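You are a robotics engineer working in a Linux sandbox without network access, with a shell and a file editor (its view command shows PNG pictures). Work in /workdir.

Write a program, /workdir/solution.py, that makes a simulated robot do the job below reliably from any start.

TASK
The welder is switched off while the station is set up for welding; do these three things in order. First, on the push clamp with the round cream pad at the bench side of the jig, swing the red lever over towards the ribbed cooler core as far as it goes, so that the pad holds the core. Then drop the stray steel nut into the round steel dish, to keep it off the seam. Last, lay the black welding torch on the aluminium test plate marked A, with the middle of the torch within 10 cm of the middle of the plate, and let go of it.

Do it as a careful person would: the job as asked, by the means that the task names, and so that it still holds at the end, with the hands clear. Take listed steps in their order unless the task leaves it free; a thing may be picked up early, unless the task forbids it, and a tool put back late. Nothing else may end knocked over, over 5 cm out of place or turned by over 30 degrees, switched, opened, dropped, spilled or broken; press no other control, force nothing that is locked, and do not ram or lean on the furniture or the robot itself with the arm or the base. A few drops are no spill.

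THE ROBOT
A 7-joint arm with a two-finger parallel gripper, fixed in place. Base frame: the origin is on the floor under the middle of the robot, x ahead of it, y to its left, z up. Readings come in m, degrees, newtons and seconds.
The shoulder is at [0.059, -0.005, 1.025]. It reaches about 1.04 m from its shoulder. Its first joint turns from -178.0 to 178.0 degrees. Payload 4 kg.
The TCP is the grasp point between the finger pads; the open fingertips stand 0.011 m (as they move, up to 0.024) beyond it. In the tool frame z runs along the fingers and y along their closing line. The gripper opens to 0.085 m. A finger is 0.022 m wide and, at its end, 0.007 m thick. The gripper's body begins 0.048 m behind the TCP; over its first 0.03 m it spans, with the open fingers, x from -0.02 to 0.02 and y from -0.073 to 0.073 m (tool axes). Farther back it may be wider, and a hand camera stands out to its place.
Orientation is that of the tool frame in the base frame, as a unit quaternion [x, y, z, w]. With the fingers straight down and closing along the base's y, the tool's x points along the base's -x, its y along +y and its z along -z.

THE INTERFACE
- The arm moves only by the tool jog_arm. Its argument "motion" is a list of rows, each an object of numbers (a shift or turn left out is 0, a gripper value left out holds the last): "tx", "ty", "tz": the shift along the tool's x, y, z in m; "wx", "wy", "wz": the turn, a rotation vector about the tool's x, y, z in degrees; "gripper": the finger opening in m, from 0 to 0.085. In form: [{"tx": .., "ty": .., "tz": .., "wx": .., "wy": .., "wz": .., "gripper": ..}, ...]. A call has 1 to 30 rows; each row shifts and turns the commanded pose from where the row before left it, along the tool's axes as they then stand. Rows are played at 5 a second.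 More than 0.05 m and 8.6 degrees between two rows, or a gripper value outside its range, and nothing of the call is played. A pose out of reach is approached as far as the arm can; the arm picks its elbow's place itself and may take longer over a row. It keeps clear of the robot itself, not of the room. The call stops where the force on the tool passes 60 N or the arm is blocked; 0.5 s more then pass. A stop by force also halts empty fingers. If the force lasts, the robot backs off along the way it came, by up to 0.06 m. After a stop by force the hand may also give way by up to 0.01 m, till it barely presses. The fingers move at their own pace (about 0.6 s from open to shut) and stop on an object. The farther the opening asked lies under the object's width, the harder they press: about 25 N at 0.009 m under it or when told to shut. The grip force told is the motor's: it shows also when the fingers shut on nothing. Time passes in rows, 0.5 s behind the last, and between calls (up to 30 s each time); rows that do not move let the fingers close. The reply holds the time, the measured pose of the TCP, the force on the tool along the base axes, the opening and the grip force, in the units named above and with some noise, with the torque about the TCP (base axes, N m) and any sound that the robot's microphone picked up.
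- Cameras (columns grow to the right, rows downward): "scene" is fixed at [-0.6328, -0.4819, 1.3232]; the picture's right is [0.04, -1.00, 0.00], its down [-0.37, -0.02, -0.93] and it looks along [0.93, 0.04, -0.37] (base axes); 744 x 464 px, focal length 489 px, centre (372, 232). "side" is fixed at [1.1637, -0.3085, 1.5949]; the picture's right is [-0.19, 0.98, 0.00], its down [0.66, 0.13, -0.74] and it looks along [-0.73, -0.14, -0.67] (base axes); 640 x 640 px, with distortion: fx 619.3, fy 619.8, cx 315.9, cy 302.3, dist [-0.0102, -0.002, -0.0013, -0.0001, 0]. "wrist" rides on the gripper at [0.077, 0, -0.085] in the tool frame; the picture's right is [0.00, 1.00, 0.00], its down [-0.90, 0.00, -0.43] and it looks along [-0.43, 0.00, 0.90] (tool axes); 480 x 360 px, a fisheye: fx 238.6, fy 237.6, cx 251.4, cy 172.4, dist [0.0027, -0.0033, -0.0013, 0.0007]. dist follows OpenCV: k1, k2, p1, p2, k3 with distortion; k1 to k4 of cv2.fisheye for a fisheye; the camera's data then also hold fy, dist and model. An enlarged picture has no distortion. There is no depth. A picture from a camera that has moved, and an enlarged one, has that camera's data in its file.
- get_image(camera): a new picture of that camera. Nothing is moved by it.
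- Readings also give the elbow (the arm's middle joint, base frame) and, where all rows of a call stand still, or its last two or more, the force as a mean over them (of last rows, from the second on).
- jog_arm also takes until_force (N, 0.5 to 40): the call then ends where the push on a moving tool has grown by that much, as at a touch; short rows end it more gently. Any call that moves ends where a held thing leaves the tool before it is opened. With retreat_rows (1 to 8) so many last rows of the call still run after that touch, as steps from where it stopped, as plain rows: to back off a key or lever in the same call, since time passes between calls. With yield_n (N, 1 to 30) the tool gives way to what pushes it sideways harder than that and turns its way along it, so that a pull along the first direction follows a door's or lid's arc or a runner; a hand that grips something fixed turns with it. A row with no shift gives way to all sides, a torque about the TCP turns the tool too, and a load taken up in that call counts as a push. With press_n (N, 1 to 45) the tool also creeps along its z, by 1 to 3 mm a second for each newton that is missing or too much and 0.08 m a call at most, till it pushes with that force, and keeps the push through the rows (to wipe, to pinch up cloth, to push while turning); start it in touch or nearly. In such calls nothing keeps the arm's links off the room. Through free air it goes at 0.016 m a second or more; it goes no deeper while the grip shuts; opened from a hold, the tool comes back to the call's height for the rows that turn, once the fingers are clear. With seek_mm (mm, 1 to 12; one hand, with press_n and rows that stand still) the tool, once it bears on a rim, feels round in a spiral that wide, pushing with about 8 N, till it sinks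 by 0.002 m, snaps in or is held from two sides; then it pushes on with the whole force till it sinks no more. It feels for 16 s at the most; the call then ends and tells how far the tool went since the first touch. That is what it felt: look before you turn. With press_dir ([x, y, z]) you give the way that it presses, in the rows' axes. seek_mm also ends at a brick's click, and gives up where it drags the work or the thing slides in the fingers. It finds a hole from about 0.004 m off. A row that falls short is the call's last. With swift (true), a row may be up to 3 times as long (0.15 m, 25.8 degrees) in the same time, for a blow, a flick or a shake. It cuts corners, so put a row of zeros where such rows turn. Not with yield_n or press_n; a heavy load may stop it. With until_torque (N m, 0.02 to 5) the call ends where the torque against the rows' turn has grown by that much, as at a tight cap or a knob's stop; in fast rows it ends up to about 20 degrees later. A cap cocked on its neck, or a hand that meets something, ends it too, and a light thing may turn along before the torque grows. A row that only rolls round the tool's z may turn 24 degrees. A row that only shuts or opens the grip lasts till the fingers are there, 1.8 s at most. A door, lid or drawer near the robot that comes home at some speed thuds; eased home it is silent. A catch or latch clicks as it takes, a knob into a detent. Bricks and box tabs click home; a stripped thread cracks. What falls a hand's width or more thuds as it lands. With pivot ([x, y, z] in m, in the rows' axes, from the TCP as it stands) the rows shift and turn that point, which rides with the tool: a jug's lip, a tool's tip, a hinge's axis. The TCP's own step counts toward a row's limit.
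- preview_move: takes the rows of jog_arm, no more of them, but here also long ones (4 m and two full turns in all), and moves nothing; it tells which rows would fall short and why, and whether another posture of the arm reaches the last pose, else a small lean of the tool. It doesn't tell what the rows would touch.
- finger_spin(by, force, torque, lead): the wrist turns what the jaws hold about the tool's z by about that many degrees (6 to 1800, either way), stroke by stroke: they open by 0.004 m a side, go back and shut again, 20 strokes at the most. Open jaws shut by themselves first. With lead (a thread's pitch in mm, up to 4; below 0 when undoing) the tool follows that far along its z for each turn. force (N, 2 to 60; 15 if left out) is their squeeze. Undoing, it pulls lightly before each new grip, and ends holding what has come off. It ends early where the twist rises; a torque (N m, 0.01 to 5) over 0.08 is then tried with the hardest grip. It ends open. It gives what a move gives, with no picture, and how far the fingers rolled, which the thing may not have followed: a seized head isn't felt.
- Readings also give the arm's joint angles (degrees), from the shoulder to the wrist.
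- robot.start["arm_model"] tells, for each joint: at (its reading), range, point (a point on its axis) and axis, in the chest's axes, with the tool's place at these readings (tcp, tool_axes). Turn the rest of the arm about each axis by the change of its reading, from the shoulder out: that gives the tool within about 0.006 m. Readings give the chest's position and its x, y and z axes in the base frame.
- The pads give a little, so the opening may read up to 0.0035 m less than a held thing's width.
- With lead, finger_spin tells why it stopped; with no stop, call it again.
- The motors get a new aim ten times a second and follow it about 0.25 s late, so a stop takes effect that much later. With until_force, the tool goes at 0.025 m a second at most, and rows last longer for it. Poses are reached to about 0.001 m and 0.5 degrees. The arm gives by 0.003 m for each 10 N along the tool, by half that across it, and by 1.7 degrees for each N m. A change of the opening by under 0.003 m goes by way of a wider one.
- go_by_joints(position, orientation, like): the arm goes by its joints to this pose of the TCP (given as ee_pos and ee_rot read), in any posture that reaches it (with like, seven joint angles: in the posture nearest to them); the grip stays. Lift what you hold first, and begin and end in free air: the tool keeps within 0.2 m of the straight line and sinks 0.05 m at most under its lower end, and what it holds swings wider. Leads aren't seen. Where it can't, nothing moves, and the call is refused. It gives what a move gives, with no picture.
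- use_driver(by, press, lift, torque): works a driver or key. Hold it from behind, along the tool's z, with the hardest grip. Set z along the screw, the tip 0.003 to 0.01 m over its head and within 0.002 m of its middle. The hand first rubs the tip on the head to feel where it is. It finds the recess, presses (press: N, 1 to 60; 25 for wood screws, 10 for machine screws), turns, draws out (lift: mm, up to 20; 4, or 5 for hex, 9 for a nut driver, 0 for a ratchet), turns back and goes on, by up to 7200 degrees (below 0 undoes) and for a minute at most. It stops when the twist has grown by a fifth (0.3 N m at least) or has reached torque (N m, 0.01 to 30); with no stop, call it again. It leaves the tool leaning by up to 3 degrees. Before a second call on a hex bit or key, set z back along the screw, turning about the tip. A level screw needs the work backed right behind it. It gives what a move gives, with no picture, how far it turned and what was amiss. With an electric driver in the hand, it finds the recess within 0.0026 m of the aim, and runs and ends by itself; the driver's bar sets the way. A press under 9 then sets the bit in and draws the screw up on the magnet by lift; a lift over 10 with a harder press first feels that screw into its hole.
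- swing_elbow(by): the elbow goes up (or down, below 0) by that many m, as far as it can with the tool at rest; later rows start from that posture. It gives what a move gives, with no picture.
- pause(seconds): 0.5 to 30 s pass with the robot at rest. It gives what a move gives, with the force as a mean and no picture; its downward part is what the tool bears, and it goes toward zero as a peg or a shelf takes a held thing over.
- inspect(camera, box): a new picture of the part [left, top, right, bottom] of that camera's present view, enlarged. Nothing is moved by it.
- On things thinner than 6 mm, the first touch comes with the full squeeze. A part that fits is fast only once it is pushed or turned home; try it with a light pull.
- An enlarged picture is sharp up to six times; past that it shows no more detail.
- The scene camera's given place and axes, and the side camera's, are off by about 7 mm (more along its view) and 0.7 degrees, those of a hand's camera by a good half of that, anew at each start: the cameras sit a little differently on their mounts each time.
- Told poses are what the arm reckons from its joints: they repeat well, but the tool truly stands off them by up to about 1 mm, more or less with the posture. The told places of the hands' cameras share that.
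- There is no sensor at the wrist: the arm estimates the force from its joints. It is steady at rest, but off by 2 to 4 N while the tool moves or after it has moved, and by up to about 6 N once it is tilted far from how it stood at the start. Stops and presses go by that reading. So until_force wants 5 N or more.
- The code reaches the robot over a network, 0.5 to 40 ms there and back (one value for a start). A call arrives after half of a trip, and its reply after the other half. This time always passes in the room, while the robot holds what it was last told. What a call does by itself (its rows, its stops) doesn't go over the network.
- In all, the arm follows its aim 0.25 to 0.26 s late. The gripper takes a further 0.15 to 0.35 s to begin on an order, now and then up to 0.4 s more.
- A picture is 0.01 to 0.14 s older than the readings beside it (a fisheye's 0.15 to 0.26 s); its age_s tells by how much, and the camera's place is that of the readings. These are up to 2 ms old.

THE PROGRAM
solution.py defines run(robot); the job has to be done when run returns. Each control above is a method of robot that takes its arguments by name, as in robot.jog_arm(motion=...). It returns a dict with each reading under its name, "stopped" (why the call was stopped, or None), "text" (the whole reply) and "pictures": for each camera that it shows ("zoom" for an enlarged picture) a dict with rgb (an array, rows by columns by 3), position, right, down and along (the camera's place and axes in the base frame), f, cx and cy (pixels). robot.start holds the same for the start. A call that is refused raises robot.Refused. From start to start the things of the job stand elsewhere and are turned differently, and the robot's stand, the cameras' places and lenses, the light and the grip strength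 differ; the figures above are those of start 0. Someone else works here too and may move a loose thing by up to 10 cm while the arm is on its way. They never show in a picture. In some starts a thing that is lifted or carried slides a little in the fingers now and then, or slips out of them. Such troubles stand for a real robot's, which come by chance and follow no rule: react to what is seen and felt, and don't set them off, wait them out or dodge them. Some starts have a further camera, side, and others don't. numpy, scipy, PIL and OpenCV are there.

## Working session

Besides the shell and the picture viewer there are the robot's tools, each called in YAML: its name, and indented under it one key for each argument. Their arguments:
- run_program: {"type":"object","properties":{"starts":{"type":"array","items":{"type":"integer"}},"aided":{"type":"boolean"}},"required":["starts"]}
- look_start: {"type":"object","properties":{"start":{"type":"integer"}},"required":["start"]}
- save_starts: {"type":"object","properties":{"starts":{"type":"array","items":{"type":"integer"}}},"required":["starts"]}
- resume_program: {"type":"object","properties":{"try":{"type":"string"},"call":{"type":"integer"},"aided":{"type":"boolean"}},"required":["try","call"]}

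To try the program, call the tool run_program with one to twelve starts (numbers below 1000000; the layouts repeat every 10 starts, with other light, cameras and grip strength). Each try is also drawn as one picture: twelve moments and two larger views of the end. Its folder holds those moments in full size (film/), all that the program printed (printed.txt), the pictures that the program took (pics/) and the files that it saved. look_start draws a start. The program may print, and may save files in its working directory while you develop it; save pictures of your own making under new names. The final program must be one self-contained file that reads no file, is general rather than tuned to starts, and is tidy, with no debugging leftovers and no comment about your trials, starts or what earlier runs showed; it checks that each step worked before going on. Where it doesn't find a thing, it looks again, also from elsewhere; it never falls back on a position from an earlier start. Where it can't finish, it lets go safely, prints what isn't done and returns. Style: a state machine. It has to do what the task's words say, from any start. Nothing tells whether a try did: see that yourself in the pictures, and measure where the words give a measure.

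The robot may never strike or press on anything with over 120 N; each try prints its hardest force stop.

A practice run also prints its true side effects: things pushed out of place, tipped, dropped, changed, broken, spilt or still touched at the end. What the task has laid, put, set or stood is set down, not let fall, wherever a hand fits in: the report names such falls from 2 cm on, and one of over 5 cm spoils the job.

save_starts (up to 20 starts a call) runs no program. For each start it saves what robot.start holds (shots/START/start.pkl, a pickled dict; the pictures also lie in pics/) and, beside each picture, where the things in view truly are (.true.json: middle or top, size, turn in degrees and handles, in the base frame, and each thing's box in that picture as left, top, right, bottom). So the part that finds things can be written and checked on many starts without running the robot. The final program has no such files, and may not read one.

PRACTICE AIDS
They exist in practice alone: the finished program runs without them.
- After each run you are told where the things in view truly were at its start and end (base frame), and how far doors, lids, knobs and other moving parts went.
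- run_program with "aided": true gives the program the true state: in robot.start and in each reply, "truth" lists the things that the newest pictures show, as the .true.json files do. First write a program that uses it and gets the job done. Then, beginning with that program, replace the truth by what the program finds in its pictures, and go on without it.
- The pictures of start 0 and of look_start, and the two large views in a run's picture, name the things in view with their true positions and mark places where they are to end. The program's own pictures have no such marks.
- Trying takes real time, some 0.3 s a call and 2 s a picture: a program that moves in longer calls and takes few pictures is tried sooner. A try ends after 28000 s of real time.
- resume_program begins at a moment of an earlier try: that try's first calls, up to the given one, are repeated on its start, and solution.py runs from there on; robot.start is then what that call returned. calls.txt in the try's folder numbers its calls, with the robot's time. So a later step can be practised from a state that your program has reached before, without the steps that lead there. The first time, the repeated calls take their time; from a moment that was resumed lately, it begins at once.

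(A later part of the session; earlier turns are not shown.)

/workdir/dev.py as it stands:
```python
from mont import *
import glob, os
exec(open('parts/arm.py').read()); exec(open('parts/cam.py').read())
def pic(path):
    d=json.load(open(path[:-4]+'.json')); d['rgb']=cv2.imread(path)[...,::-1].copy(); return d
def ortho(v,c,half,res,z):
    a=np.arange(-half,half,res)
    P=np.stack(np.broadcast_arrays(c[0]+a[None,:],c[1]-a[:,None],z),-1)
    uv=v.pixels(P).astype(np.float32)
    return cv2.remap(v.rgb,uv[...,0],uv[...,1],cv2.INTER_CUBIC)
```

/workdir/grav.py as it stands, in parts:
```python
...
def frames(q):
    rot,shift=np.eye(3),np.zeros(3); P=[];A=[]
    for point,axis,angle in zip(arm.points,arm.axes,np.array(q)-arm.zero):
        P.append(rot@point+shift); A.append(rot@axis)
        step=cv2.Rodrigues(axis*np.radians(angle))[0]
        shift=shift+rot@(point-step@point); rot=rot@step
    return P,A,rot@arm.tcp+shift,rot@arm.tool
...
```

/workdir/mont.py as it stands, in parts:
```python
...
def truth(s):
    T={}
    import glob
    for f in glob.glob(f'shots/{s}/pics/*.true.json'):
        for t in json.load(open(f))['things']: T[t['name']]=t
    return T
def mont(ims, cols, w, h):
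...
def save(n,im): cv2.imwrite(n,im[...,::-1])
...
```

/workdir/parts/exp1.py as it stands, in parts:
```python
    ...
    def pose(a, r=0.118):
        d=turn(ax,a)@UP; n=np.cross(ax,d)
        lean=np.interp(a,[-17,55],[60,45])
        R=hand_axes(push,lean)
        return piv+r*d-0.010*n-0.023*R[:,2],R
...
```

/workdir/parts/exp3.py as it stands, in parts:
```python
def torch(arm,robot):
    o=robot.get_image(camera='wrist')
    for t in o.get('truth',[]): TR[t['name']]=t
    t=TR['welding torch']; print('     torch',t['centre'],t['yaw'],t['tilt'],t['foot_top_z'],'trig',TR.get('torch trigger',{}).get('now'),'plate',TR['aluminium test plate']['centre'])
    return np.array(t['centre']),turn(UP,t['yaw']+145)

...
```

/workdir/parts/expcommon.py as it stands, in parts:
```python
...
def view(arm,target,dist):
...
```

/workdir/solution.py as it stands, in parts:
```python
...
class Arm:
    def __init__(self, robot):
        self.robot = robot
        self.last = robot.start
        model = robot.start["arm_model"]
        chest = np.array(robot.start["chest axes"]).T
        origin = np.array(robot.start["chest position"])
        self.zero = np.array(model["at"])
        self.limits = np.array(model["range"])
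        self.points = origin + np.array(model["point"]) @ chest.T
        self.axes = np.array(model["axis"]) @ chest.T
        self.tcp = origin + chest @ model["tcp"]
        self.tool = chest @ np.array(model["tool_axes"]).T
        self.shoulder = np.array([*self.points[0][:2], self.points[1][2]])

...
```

View /workdir/v/a.png

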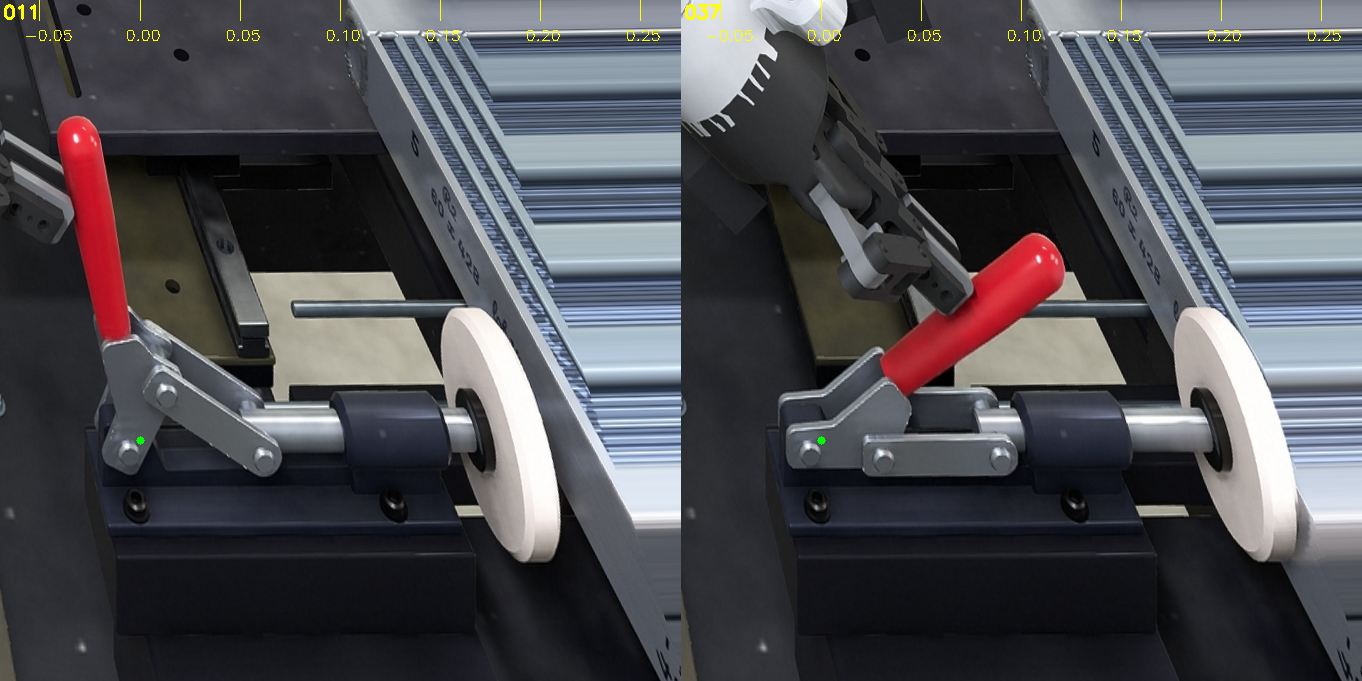

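```bash
cd /workdir && cat grav.py | head -40
```

```text
from dev import *
class R_: pass
r=R_(); r.start=load(5); arm=Arm(r)
def frames(q):
    rot,shift=np.eye(3),np.zeros(3); P=[];A=[]
    for point,axis,angle in zip(arm.points,arm.axes,np.array(q)-arm.zero):
        P.append(rot@point+shift); A.append(rot@axis)
        step=cv2.Rodrigues(axis*np.radians(angle))[0]
        shift=shift+rot@(point-step@point); rot=rot@step
    return P,A,rot@arm.tcp+shift,rot@arm.tool
def tq(q,load=7.0,off=0.045):
    P,A,t,Rt=frames(q)
    S,E,W=P[1],P[3],P[5]
    ms=[(1.1636,S+(E-S)*0.238),(1.1636,S+(E-S)*0.777),(0.93,E+(W-E)*0.24),(0.678,E+(W-E)*0.865),(0.678,W+(t-W)*0.147),(0.5,W+(t-W)*0.44),(1.05,W+(t-W)*0.68),(load/9.81,t+np.array([0,off,0]))]
    M=sum(np.cross(p-S,[0,0,-9.81*m]) for m,p in ms)
    return round(M@A[1],1), round(np.linalg.norm(M),1), 'wr',round(np.linalg.norm((W-S)[:2]),3),'tr',round(np.linalg.norm((t-S)[:2]),3)
if __name__=='__main__':
  for n,q,l in [('ok',[-43.0,71.9,37.9,40.8,-14.3,39.8,-35.2],7),('ok',[-43.3,75.0,43.2,47.0,-16.9,23.9,-35.2],7),('ok',[-35.9,70.3,40.3,46.9,-13.8,38.6,-40.2],7),
    ('fail',[-51.3,77,35.2,30.5,-15.1,43.5,-31.1],7),('fail',[-50.5,75.8,35.1,34.3,-15.1,40.7,-30.7],7),('fail',[-31.4,83.5,54.8,31.9,-16.1,40.6,-54.8],7),('fail',[-31.5,83.0,54.1,31.8,-15.0,42.7,-53.0],7),('fail',[-35.9,79.7,31.2,31.3,14.0,42.5,-63.1],7),
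    ('ok',[-55.9,72.1,17.0,23.3,-0.6,59.6,-32.0],0),('ok',[-55.4,75.1,17.2,26.9,-0.5,53.2,-33.4],0)]:
    print(n,tq(q,l))
  for lean in (35,40,45,50):
    for dy in (-0.04,-0.02,0,0.02):
      for dx in (0,-0.02):
        q=arm.posture(np.array([0.43+dx,-0.77+dy,0.825]),hand_axes([0,-1,0],lean))
        print(lean,dy,dx,None if q is None else tq(q))
  for lean in (25,30,35,40,45):
    for dy in (-0.04,-0.02,0,0.02):
        a=unit([0.37,-0.77,0]); q=arm.posture(np.array([0.43,-0.77,0.825])-dy*a,hand_axes(a,lean))
        print('radial',lean,dy,None if q is None else tq(q))
```

```bash
cd /workdir && python - <<'EOF'
from grav import *
P,A,t,R=frames([0,30,0,60,0,60,0]); print((t-P[5])@R, (P[1]-arm.shoulder).round(3))
EOF
cp parts/arm.py parts/old_arm.txt; cp parts/cam.py parts/old_cam.txt
cat > parts/arm.py <<'EOF'
"""Set up the welding station: shut the push clamp, put the nut in the dish, lay the torch on plate A.

Lengths are in metres and angles in degrees. Places are in the robot's base frame.
"""
from collections import Counter, namedtuple

import cv2
import numpy as np
from scipy.optimize import least_squares
from scipy.spatial.transform import Rotation

UP = np.array([0.0, 0.0, 1.0])

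# The robot, along the tool's axes.
OPEN = 0.085
FINGER_HALF = 0.011
FINGER_SIDE_Y = (0.0445, 0.0497)    # the side of an open fingertip that faces the hand camera
FINGER_SIDE_Z = (-0.0255, 0.011)
FINGERTIP = 0.0235                  # beyond the TCP, with the fingers nearly shut
WRIST = 0.31                        # behind the TCP
REACH = 1.0
LOADED_REACH = 0.735                # how far out the hand's weight may be while it lifts the torch

# The things. Heights are above the bench.
PLATE_HALF = np.array([0.075, 0.05])
PLATE_HIGH = 0.006
NUT_CORNER, NUT_HOLE, NUT_HIGH = 0.0101, 0.0044, 0.0075
DISH_RIM, DISH_HIGH = 0.0745, 0.042
DISH_FLOOR, DISH_FLOOR_HIGH = 0.061, 0.014
PIVOT_HIGH = 0.168
LEVER_LONG, LEVER_RADIUS = 0.145, 0.0113    # from the pivot to the middle of its round end
LEVER_OPEN, LEVER_SHUT = -17.0, 55.0        # from upright towards the pad
PAD_AHEAD, PAD_RADIUS = 0.182, 0.044
TRIGGER_ASIDE, TRIGGER_HIGH = 0.023, 0.022  # the torch is measured from its axis at the trigger
NOZZLE_AHEAD, COLLAR_AHEAD, TORCH_MIDDLE = 0.195, 0.072, 0.032


class Trouble(Exception):
    """The job cannot go on."""


# ---------------------------------------------------------------- geometry

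def unit(v):
    v = np.asarray(v, float)
    return v / np.linalg.norm(v, axis=-1, keepdims=True)


def at_height(point, z):
    return np.array([point[0], point[1], z])


def level(v):
    return at_height(v, 0.0)


def apart(a, b):
    """The horizontal distance between two points."""
    return np.linalg.norm(level(a - b))


def sin(degrees):
    return np.sin(np.radians(degrees))


def cos(degrees):
    return np.cos(np.radians(degrees))


def turn(axis, degrees):
    return Rotation.from_rotvec(unit(axis) * degrees, degrees=True).as_matrix()


def tilted(ahead, degrees):
    """The upright direction, tilted towards `ahead`."""
    return cos(degrees) * UP + sin(degrees) * ahead


def hand_axes(ahead, lean):
    """Tool axes with the camera towards `ahead` and the fingers leaning that way from straight down."""
    x, z = tilted(ahead, 90 - lean), -tilted(ahead, -lean)
    return np.column_stack([x, np.cross(z, x), z])


# ---------------------------------------------------------------- the arm

class Arm:
    """Moves the arm and keeps its latest readings. A move returns why it was stopped, or None."""

    def __init__(self, robot):
        self.robot, self.last = robot, robot.start
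        model = robot.start["arm_model"]
        chest, origin = np.array(robot.start["chest axes"]).T, np.array(robot.start["chest position"])
        self.zero = np.array(model["at"])
        self.points = origin + np.array(model["point"]) @ chest.T
        self.axes = np.array(model["axis"]) @ chest.T
        self.tcp = origin + chest @ model["tcp"]
        self.tool = chest @ np.array(model["tool_axes"]).T
        self.shoulder = at_height(self.points[0], self.points[1][2])
        self.low, self.high = (np.array(model["range"]) + [4, -4]).T
        self.low[[1, 3, 5]] = -5, 22, 15    # never bent back, stretched out or straight at the wrist

    @property
    def pos(self):
        return np.array(self.last["ee_pos"])

    @property
    def rot(self):
        return Rotation.from_quat(self.last["ee_rot"]).as_matrix()

    @property
    def fingertips(self):
        return self.pos + FINGERTIP * self.rot[:, 2]

    @property
    def width(self):
        return self.last["grip_width"]

    def outward(self, point):
        return unit(level(point - self.shoulder))

    def forward(self, joints):
        rot, shift = np.eye(3), np.zeros(3)
        for point, axis, angle in zip(self.points, self.axes, joints - self.zero):
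            step = cv2.Rodrigues(axis * np.radians(angle))[0]
            shift = shift + rot @ (point - step @ point)
            rot = rot @ step
        return rot @ self.tcp + shift, rot @ self.tool

    def posture(self, pos, rot):
        """Elbow-up joint angles that reach the pose with room to spare, or None."""
        def miss(joints):
            p, r = self.forward(joints)
            return np.r_[1000 * (p - pos), 300 * cv2.Rodrigues(r @ rot.T)[0].ravel(), 0.03 * joints[2]]

        out = self.outward(pos - WRIST * rot[:, 2])
        seed = np.clip([np.degrees(np.arctan2(out[1], out[0])), 35, 0, 60, 0, 60, 0], self.low + 1, self.high - 1)
        fit = least_squares(miss, seed, bounds=(self.low, self.high), max_nfev=40)
        return fit.x if np.linalg.norm(fit.fun[:6]) < 1.0 and abs(fit.x[2]) < 15 else None

    def reaches(self, rot, *places):
        return all(self.posture(pos, rot) is not None for pos in places)

    def bears(self, pos, rot):
        """Whether the shoulder is strong enough to hold the torch up at this pose."""
        load = (2 * apart(pos - WRIST * rot[:, 2], self.shoulder) + apart(pos, self.shoulder)) / 3
        return load < LOADED_REACH and self.reaches(rot, pos)

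    def travel(self, pos, rot):
        """Go through free air into the elbow-up posture. Returns whether the arm got there."""
        joints = self.posture(pos, rot)
        if joints is None:
            return False
        try:
            self.last = self.robot.go_by_joints(position=pos.tolist(), like=joints.tolist(),
                                                orientation=Rotation.from_matrix(rot).as_quat().tolist())
        except self.robot.Refused:
            return False
        return np.linalg.norm(self.pos - pos) < 0.02

    def follow(self, poses, step=0.03, **options):
        """Go straight from pose to pose, by at most `step` a row."""
        rows, here, facing = [], self.pos, self.rot
        for pos, rot in poses:
            spin = Rotation.from_matrix(facing.T @ rot).as_rotvec(degrees=True)
            count = int(max(np.linalg.norm(pos - here) / step, np.linalg.norm(spin) / 6.0)) + 1
            for _ in range(count):
                row = np.r_[facing.T @ (pos - here), spin] / count
                rows.append(dict(zip(("tx", "ty", "tz", "wx", "wy", "wz"), row.tolist())))
                facing = facing @ Rotation.from_rotvec(spin / count, degrees=True).as_matrix()
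            here = pos
        for first in range(0, len(rows), 30):
            self.last = self.robot.jog_arm(motion=rows[first:first + 30], **options)
            if self.last["stopped"]:
                break
        return self.last["stopped"]

    def move(self, pos, rot=None, **options):
        return self.follow([(pos, self.rot if rot is None else rot)], **options)

    def withdraw(self, shift):
        """Move the hand away, also where parting from a thing ends the first call."""
        goal = self.pos + shift
        for _ in range(3):
            if not self.move(goal, step=0.02):
                break

    def grip(self, width):
        self.last = self.robot.jog_arm(motion=[{"gripper": width}, {}, {}])

    def rest(self):
        self.last = self.robot.pause(seconds=0.5)
EOF
cat > parts/cam.py <<'EOF'


# ---------------------------------------------------------------- pictures

class View:
    """One picture and the geometry of the camera that took it."""

    def __init__(self, picture, correction=(0.0, 0.0, 0.0)):
        self.rgb = np.asarray(picture["rgb"])
        self.axes = np.array([picture["right"], picture["down"], picture["along"]], float)
        self.origin = np.array(picture["position"], float) + np.asarray(correction) @ self.axes
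        self.focal = np.array([picture["f"], picture.get("fy", picture["f"])])
        self.centre = np.array([picture["cx"], picture["cy"]])
        self.fisheye = picture.get("model") == "fisheye"
        self.dist = np.array(picture.get("dist", np.zeros(5)), float)
        self.size = np.array(self.rgb.shape[1::-1])

    def pixels(self, points):
        """Where points of the room show in the picture."""
        x, y, z = np.moveaxis((points - self.origin) @ self.axes.T, -1, 0)
        if self.fisheye:
            off = np.maximum(np.hypot(x, y), 1e-9)
            angle = np.minimum(np.arctan2(off, z), 1.6)
            scale = angle * np.polyval([*self.dist[::-1], 1], angle ** 2) / off
            u, v = x * scale, y * scale
        else:
            x, y = x / np.maximum(z, 1e-6), y / np.maximum(z, 1e-6)
            k1, k2, p1, p2, k3 = self.dist
            r2 = np.minimum(x * x + y * y, 1.5)
            scale = np.polyval([k3, k2, k1, 1], r2)
            u = x * scale + 2 * p1 * x * y + p2 * (r2 + 2 * x * x)
            v = y * scale + 2 * p2 * x * y + p1 * (r2 + 2 * y * y)
        return np.stack([u, v], -1) * self.focal + self.centre

    def rays(self, pixels):
        """The lines of sight of an array of pixels, as unit vectors."""
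        flat = ((pixels - self.centre) / self.focal).reshape(-1, 1, 2)
        lens = cv2.fisheye if self.fisheye else cv2
        flat = lens.undistortPoints(flat, np.eye(3), self.dist).reshape(-1, 2)
        return unit(np.c_[flat, np.ones(len(flat))] @ self.axes)

    def shows(self, points):
        pixels = self.pixels(points)
        return np.all((pixels >= 0) & (pixels <= self.size - 1), axis=-1)

    def scale(self, point):
        """The length that one pixel covers at this point."""
        return np.linalg.norm(point - self.origin) / self.focal[0]

    def on_edges(self, points, tangents):
        """For each row of points along a curve, how well that curve lies on edges (1 at best)."""
        edges, pixels = edge_field(self.rgb, 1.0), self.pixels(points)
        ways = (self.pixels(points + 0.001 * tangents) - pixels) @ [1, 1j]
        met = cv2.remap(np.dstack([edges.real, edges.imag]).astype(np.float32),
                        pixels.clip(-9, 9999).astype(np.float32), None, cv2.INTER_LINEAR) @ [1, 1j]
        return np.abs((met * np.exp(-1j * np.angle(ways))).imag.mean(axis=1))


def edge_field(rgb, blur):
    """The direction in which brightness rises, as complex numbers: near 1 on a clear edge, else near 0."""
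    grey = cv2.GaussianBlur(np.log(rgb.mean(axis=2, dtype=np.float32) + 12), (0, 0), blur)
    slope = (cv2.Sobel(grey, -1, 1, 0) + 1j * cv2.Sobel(grey, -1, 0, 1)) * blur / 8
    return slope / (np.abs(slope) + 0.025)


def circle(radius):
    """An outline: its points and their inward normals, both as complex numbers."""
    around = np.exp(2j * np.pi * np.arange(90) / 90)
    return radius * around, -around


def polygon(corners):
    """The outline through corners that are given anticlockwise."""
    corners = np.asarray(corners, complex)
    sides = np.roll(corners, -1) - corners
    points = corners[:, None] + sides[:, None] * np.linspace(0.08, 0.92, 24)
    return points.ravel(), np.repeat(1j * sides / np.abs(sides), 24)


def rectangle(xs, ys):
    (left, right), (low, high) = sorted(xs), sorted(ys)
    return polygon([complex(left, low), complex(right, low), complex(right, high), complex(left, high)])


class Sheet:
    """A level square of the room, drawn from a picture as if seen from above."""

    def __init__(self, view, middle, half, pitch):
        self.middle, self.pitch, self.half = middle, pitch, int(half / pitch)
        rows, cols = np.mgrid[:2 * self.half + 1, :2 * self.half + 1]
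        self.points = self.point(cols, rows)
        source = cv2.GaussianBlur(view.rgb, (0, 0), max(0.3, 0.4 * pitch / view.scale(middle)))
        self.rgb = cv2.remap(source, view.pixels(self.points).clip(-9, 9999).astype(np.float32), None,
                             cv2.INTER_LINEAR, borderMode=cv2.BORDER_REPLICATE)
        self.seen = view.shows(self.points)
        self.edges = edge_field(self.rgb, 1.2) * self.seen

    def point(self, col, row):
        return self.middle + self.pitch * (np.stack([col, row], -1) - self.half) @ np.eye(2, 3)

    def match(self, outline, degrees=0.0, brighter=False):
        """For each place, how well the turned outline lies on edges there (1 at best).

        With `brighter`, only edges count that are brighter on the outline's inside.
        """
        points, normals = (part * np.exp(1j * np.radians(degrees)) for part in outline)
        edges = self.edges
        if not brighter:
            edges, normals = edges ** 2 / (np.abs(edges) + 1e-6), normals ** 2
        cells = np.round(points / self.pitch)
        size = int(np.abs(cells).max()) + 1
        kernel = np.zeros((2 * size + 1, 2 * size + 1), complex)
        np.add.at(kernel, (cells.imag.astype(int) + size, cells.real.astype(int) + size), normals / len(normals))
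        return sum(cv2.filter2D(part(edges).astype(np.float32), -1, part(kernel).astype(np.float32),
                                borderType=cv2.BORDER_CONSTANT) for part in (np.real, np.imag))

    def best(self, scores, angles=(0.0,)):
        """The best fit; scores(angle) gives a map of scores."""
        peaks = [(cv2.minMaxLoc(scores(angle)), angle) for angle in angles]
        (_, score, _, cell), angle = max(peaks, key=lambda peak: peak[0][1])
        return Thing(self.point(*cell), turn(UP, angle)[:, 0], score)


def channels(rgb):
    return np.moveaxis(cv2.GaussianBlur(rgb, (0, 0), 0.7).astype(np.float32), 2, 0)


def red_mask(rgb):
    r, g, b = channels(rgb)
    other = np.maximum(g, b)
    return (r > 1.6 * other) & (r > other + 18) & (g - b < 0.25 * (r - b))


def copper_mask(rgb):
    r, g, b = channels(rgb)
    return (r > 1.4 * b) & (r > b + 20) & (g - b > 0.18 * (r - b)) & (g - b < 0.7 * (r - b))


Bar = namedtuple("Bar", "middle along length width")


def bars(mask, least_area):
    """The solid patches of a mask, each measured as a bar, in pixels."""
    mask = cv2.morphologyEx(mask.astype(np.uint8), cv2.MORPH_CLOSE, np.ones((3, 3), np.uint8))
    for rim in cv2.findContours(mask, cv2.RETR_EXTERNAL, cv2.CHAIN_APPROX_NONE)[0]:
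        moments = cv2.moments(cv2.convexHull(rim))
        if cv2.contourArea(rim) < max(least_area, 0.6 * moments["m00"]):
            continue
        angle = 0.5 * np.arctan2(2 * moments["mu11"], moments["mu20"] - moments["mu02"])
        along = np.array([np.cos(angle), np.sin(angle)])
        middle = np.array([moments["m10"], moments["m01"]]) / moments["m00"]
        extent = (rim[:, 0] - middle) @ along
        length = np.ptp(extent) + 1
        yield Bar(middle + along * (extent.max() + extent.min()) / 2, along, length, moments["m00"] / length + 1)


def camera_correction(view, pos, rot):
    """How far the hand camera sits off its told place (camera axes), from the open fingertips; or None."""
    sides = [rectangle(side * np.array(FINGER_SIDE_Y), FINGER_SIDE_Z) for side in (-1, 1)]
    flat, inward = (np.concatenate(part) for part in zip(*sides))
    points = pos + np.c_[np.full(len(flat), FINGER_HALF), flat.real, flat.imag] @ rot.T
    tangents = np.c_[np.zeros(len(flat)), inward.imag, -inward.real] @ rot.T
    shift = np.zeros(3)
    for step, count in ((0.0007, 14), (0.00015, 6)):
        tries = shift + step * np.mgrid[(slice(-count, count + 1),) * 3].reshape(3, -1).T * [1, 1, 2.5]
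        scores = view.on_edges(points - (tries @ view.axes)[:, None], tangents)
        shift = tries[scores.argmax()]
    return shift if scores.max() > 0.55 else None
EOF
cat > parts/find.py <<'EOF'


# ---------------------------------------------------------------- finding the things
# Each finder searches one view within `half` of `middle`, a point at the height that the thing
# stands on, and returns what it finds there, the likeliest first.

Thing = namedtuple("Thing", "pos heading score")
Torch = namedtuple("Torch", "pos heading side")    # heading: to the nozzle; side: to the trigger


def on_plate(plate, points, margin=0.0):
    offsets = (points - plate.pos) @ np.array([plate.heading, np.cross(UP, plate.heading)]).T
    return np.all(np.abs(offsets) < PLATE_HALF + margin, axis=-1)


def fit_plate(view, middle, half, pitch, angles):
    sheet = Sheet(view, middle + PLATE_HIGH * UP, half, pitch)
    outline = rectangle(*np.outer(PLATE_HALF, [-1, 1]))
    return sheet.best(lambda angle: sheet.match(outline, angle, brighter=True), angles)


def find_plate(view, middle, half):
    plate = fit_plate(view, middle, half, max(half / 270, 0.002), range(0, 180, 4))
    return [plate] if plate.score > 0.66 else []


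def find_plate_at_any_height(view, middle, half):
    """The plate's known size tells roughly how high the bench is."""
    plate = max((fit_plate(view, middle + rise * UP, half, max(half / 270, 0.002), range(0, 180, 10))
                 for rise in np.linspace(-0.2, 0.2, 11)), key=lambda fit: fit.score)
    return [plate] if plate.score > 0.86 else []


def gauge_plate(view, plate):
    """The plate's place and height to a few millimetres, from its size in a close view."""
    angle, sight = np.degrees(np.arctan2(plate.heading[1], plate.heading[0])), plate.pos - view.origin
    return max((fit_plate(view, plate.pos + sight * rise / sight[2] - PLATE_HIGH * UP, 0.11, 0.0006,
                          angle + np.arange(-6, 7, 1.5))
                for rise in np.arange(-0.05, 0.05, 0.0025)), key=lambda fit: fit.score)


def is_marked(view, plate):
    """Whether the plate bears the blue letter."""
    sheet = Sheet(view, plate.pos, 0.1, 0.001)
    r, _, b = channels(sheet.rgb)
    blueness = ((b + 10) / (r + 10))[on_plate(plate, sheet.points, -0.004)]
    return np.count_nonzero(blueness > 1.25 * np.median(blueness)) > 40


def find_dish(view, middle, half):
    sheet = Sheet(view, middle + DISH_HIGH * UP, half, max(half / 400, 0.0015))
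    dish = sheet.best(lambda _: sheet.match(circle(DISH_RIM)))
    return [dish] if dish.score > 0.5 else []


def find_nut(view, middle, half):
    """A hexagon round a hole; the heading points to a corner."""
    sheet = Sheet(view, middle + NUT_HIGH * UP, half, 0.00025)
    hole, hexagon = sheet.match(circle(NUT_HOLE)), polygon(NUT_CORNER * np.exp(1j * np.pi / 3 * np.arange(6)))
    nut = sheet.best(lambda angle: (hole + sheet.match(hexagon, angle)) / 2, range(0, 60, 6))
    return [nut] if nut.score > 0.45 else []


def patches(sheet, mask, lengths, widths):
    """The place and direction of each patch on the sheet whose size lies within the limits."""
    return [(sheet.point(*bar.middle), level(bar.along)) for bar in bars(mask(sheet.rgb) & sheet.seen, 12)
            if lengths[0] < bar.length * sheet.pitch < lengths[1] and widths[0] < bar.width * sheet.pitch < widths[1]]


def trigger_sheet(view, middle, half):
    sheet = Sheet(view, middle + TRIGGER_HIGH * UP, half, max(half / 500, 0.0008))
    return sheet, patches(sheet, red_mask, (0.035, 0.07), (0.005, 0.03))


def find_torch(view, middle, half):
    """A red trigger in line with a copper nozzle, which is bent to the trigger's side."""
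    sheet, triggers = trigger_sheet(view, middle, half)
    found = []
    for trigger, along in triggers:
        for nozzle, bent in patches(sheet, copper_mask, (0.03, 0.09), (0.01, 0.05)):
            line = unit(nozzle - trigger)
            if abs(apart(nozzle, trigger) - NOZZLE_AHEAD) < 0.025 and abs(along @ line) > cos(20):
                hand = np.sign(np.cross(line, bent)[2] * (line @ bent))
                heading = turn(UP, -2.4 * hand) @ line
                side = hand * np.cross(UP, heading)
                found.append(Torch(trigger - TRIGGER_ASIDE * side, heading, side))
    return found


def torch_shift(view, torch, foot):
    """How far the torch lies from where it is expected, by its trigger alone; None if that isn't there."""
    expected = foot + TRIGGER_ASIDE * torch.side
    for trigger, along in trigger_sheet(view, expected, 0.05)[1]:
        if apart(trigger, expected) < 0.012 and abs(along @ torch.heading) > cos(8):
            return level(trigger - expected)
    return None


def find_levers(view, middle, half):
    """The round ends of red handles that stand up like the open lever, the nearest first."""
    height, found = middle[2] + PIVOT_HIGH + LEVER_LONG * cos(LEVER_OPEN), []
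    for bar in bars(red_mask(view.rgb), 30):
        ends = bar.middle + np.outer([-0.5, 0.5], bar.along) * (bar.length - 1.15 * bar.width)
        low, high = sorted(view.rays(ends), key=lambda ray: ray[2])
        if high[2] > -0.03 or bar.length < 1.8 * bar.width:
            continue
        end = view.origin + high * (height - view.origin[2]) / high[2]
        hanging = unit(view.pixels(end - 0.05 * UP) - view.pixels(end))
        if (0.014 < bar.width * view.scale(end) < 0.03 and 0.045 < bar.length * view.scale(end) < 0.14
                and abs(hanging @ bar.along) > cos(45) and apart(end, middle) < half):
            found.append(Thing(end, None, -apart(end, middle)))
    return sorted(found, key=lambda lever: -lever.score)


def find_clamp(view, middle, half):
    """An open lever with the round pad ahead of it: its pivot, and the way that it pushes."""
    flat, inward = circle(PAD_RADIUS)
    ways = [turn(UP, angle)[:, 0] for angle in np.arange(0, 360, 0.5)]
    found = []
    for lever in find_levers(view, middle, half):
        tries = [(lever.pos - LEVER_LONG * tilted(way, LEVER_OPEN), way, ahead)
                 for way in ways for ahead in PAD_AHEAD + np.arange(-0.03, 0.03, 0.002)]
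        pivots, pushes, aheads = map(np.array, zip(*tries))
        across = np.cross(UP, pushes)[:, None]
        points = (pivots + aheads[:, None] * pushes)[:, None] + flat.real[:, None] * across + flat.imag[:, None] * UP
        scores = view.on_edges(points, inward.imag[:, None] * across - inward.real[:, None] * UP)
        best = scores.argmax()
        found.append(Thing(pivots[best], pushes[best], scores[best]))
    return [clamp for clamp in found if clamp.score > 0.5]


def lever_angle(view, clamp):
    """How far the clamp's lever is swung over, in a view from its side; None if it doesn't show."""
    across = np.cross(UP, clamp.heading)
    for bar in bars(red_mask(view.rgb), 200):
        rays = view.rays(bar.middle + np.outer([-0.4, 0.4], bar.along) * bar.length)
        ends = view.origin + rays * ((clamp.pos - view.origin) @ across / (rays @ across))[:, None]
        if 0.08 < np.linalg.norm(ends.mean(axis=0) - clamp.pos) < 0.14:
            along = ends[1] - ends[0]
            return np.degrees(np.arctan(along @ clamp.heading / along[2]))
    return None
EOF
cat > t7.py <<'EOF'
from mont import *
import glob, os, time
for p in ('arm','cam','find'): exec(open(f'parts/{p}.py').read())
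def pic(path):
    d=json.load(open(path[:-4]+'.json')); d['rgb']=cv2.imread(path)[...,::-1].copy(); return d
def fake(s): return Arm(type('R',(),{'start':load(s)}))
def err(L,c): return ' '.join(f"{apart(t.pos,np.array(c))*1000:.0f}"+(f"({t.score:.2f})" if hasattr(t,'score') else '') for t in L) or '-'
def torch_true(t):
    B=turn(UP,t['yaw']+145); return np.array(t['centre'])+B@[0.02,-0.032,0],B[:,1]
if __name__=='__main__':
  for s in range(20):
    st=load(s); T=truth(s); arm=fake(s); mid=at_height(arm.shoulder,0.77); L=T['front push clamp lever']
    push=np.cross(-np.array(L['axis']),UP); tip=np.array(L['pivot'])+LEVER_LONG*tilted(push,LEVER_OPEN)
    o=[]
    for cam in ('scene','side','wrist'):
        v=View(st['pictures'][cam])
        o.append(f"{cam}: P {err(find_plate(v,mid,1.1),T['aluminium test plate']['centre'])} D {err(find_dish(v,mid,1.1),T['steel parts dish']['centre'])} T {err(find_torch(v,mid,1.1),torch_true(T['welding torch'])[0])} L {err(find_levers(v,mid,1.1),tip)}")
    print(s,' | '.join(o))
EOF
python t7.py
```

```text
[ 8.28468379e-05 -1.03503661e-04  3.09500060e-01] [ 0.    -0.005  0.   ]
0 scene: P 3(0.91) D - T 3 L 26(-0.78) | side: P 34(0.91) D 13(0.74) T 31 L 30(-0.76) 567(-1.00) | wrist: P 697(0.68) D 5(0.58) T 14 L -
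1 scene: P 23(0.94) D 9(0.84) T - L 8(-0.77) | side: P 7(0.93) D 5(0.88) T 9 L 5(-0.76) | wrist: P 3(0.93) D 3(0.79) T 4 L 10(-0.76)
2 scene: P 12(0.93) D 8(0.70) T 11 L 10(-0.73) 524(-0.90) | side: P 8(0.93) D 8(0.79) T 10 L 202(-0.64) 10(-0.73) | wrist: P 10(0.86) D 1(0.80) T 11 L -
3 scene: P 5(0.92) D 12(0.77) T 4 L 14(-0.73) | side: P 13(0.93) D 19(0.89) T 17 L 18(-0.72) | wrist: P 2(0.93) D - T 7 L 23(-0.72)
4 scene: P 37(0.93) D 33(0.75) T 33 L 23(-0.67) | side: P 13(0.93) D 10(0.83) T 11 L 11(-0.69) | wrist: P 3(0.92) D 11(0.87) T 7 L -
5 scene: P 17(0.90) D 23(0.58) T - L 156(-0.86) | side: P 9(0.93) D 8(0.86) T - L 7(-0.74) | wrist: P 1071(0.90) D 7(0.72) T 855 L -
6 scene: P 2(0.93) D 9(0.80) T 3 L 4(-0.74) 505(-0.91) | side: P 13(0.93) D 16(0.91) T 7 L 6(-0.74) | wrist: P 4(0.92) D 7(0.83) T 4 L -
7 scene: P 2(0.93) D 7(0.86) T 2 L 3(-0.70) | side: P 5(0.93) D 6(0.86) T 6 L 241(-0.48) 214(-0.50) 5(-0.70) | wrist: P 7(0.92) D 8(0.83) T 4 L -
8 scene: P 1(0.91) D 17(0.57) T 2 L 29(-0.71) | side: P 10(0.93) D 4(0.88) T 6 L 3(-0.69) 505(-0.91) | wrist: P 7(0.93) D 8(0.85) T 11 L -
9 scene: P 8(0.93) D 10(0.81) T 10 L 3(-0.70) | side: P 2(0.93) D 11(0.82) T 3 L 12(-0.69) | wrist: P 616(0.72) D 10(0.72) T 12 L -
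10 scene: P 15(0.92) D 25(0.56) T 14 L 30(-0.78) | side: P 10(0.93) D 5(0.66) T 9 L 3(-0.76) 452(-0.96) | wrist: P 995(0.69) D 1(0.70) T 8 L 8(-0.75)
11 scene: P 6(0.91) D 7(0.72) T 4 L 5(-0.76) | side: P 9(0.94) D 11(0.84) T 10 L 9(-0.75) | wrist: P 478(0.71) D 7(0.83) T - L -
12 scene: P 13(0.90) D - T - L 178(-0.89) | side: P 11(0.93) D 18(0.65) T 13 L 16(-0.73) | wrist: P 3(0.92) D 6(0.74) T 1 L -
13 scene: P 8(0.93) D 18(0.80) T 10 L 13(-0.74) | side: P 9(0.93) D 9(0.71) T 2 L 2(-0.74) 487(-1.02) | wrist: P 6(0.93) D - T 8 L 26(-0.72)
14 scene: P 6(0.92) D 10(0.67) T 4 L 21(-0.70) | side: P 13(0.93) D 4(0.87) T - L 8(-0.69) | wrist: P 4(0.92) D 6(0.84) T 5 L 5(-0.69)
15 scene: P 5(0.92) D 27(0.86) T 16 L 44(-0.73) | side: P 3(0.93) D 14(0.80) T 7 L 166(-0.58) 140(-0.61) 8(-0.74) | wrist: P 1077(0.92) D 10(0.68) T - L -
16 scene: P 7(0.93) D 9(0.78) T 5 L 5(-0.74) | side: P 12(0.93) D 5(0.79) T 9 L 7(-0.74) 506(-0.91) | wrist: P 7(0.93) D - T 8 L -
17 scene: P 15(0.88) D - T - L 169(-0.65) | side: P 31(0.93) D 19(0.79) T 25 L 467(-0.50) 17(-0.69) | wrist: P 2(0.91) D 10(0.82) T 2 L -
18 scene: P 32(0.92) D 61(0.76) T 37 L 103(-0.65) | side: P 1(0.93) D 3(0.82) T - L 1(-0.69) | wrist: P 6(0.92) D 4(0.80) T 6 L -
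19 scene: P 4(0.93) D 7(0.89) T 7 L 5(-0.69) | side: P 10(0.93) D 7(0.87) T - L 8(-0.70) | wrist: P 7(0.92) D 5(0.82) T 7 L -
```

```bash
cd /workdir
python -c "
from t7 import *
ims=[]
for s in (12,17,0,18):
    st=load(s); v=View(st['pictures']['scene']); T=truth(s); im=v.rgb.copy()
    for n,t in T.items():
        u=v.pixels(np.array(t['centre'])); cv2.circle(im,tuple(int(x) for x in u),4,(0,255,0),1)
    ims.append((s,im))
    mid=at_height(fake(s).shoulder,0.77); c=np.array(T['steel parts dish']['centre'])
    for p in (0.002,0.00275,0.004,0.005):
        S=Sheet(v,at_height(c,0.812),0.2,p); b=S.best(lambda _:S.match(circle(DISH_RIM))); print(s,p,round(b.score,2),round(apart(b.pos,c),3),end=' | ')
    print()
save('v/a.png',mont(ims,2,900,562))
"
```

```text
12 0.002 0.41 0.023 | 12 0.00275 0.42 0.02 | 12 0.004 0.53 0.02 | 12 0.005 0.56 0.021 | 
17 0.002 0.41 0.087 | 17 0.00275 0.42 0.09 | 17 0.004 0.47 0.086 | 17 0.005 0.52 0.078 | 
0 0.002 0.44 0.023 | 0 0.00275 0.47 0.022 | 0 0.004 0.54 0.024 | 0 0.005 0.62 0.025 | 
18 0.002 0.73 0.06 | 18 0.00275 0.77 0.061 | 18 0.004 0.77 0.06 | 18 0.005 0.78 0.06 | 
```

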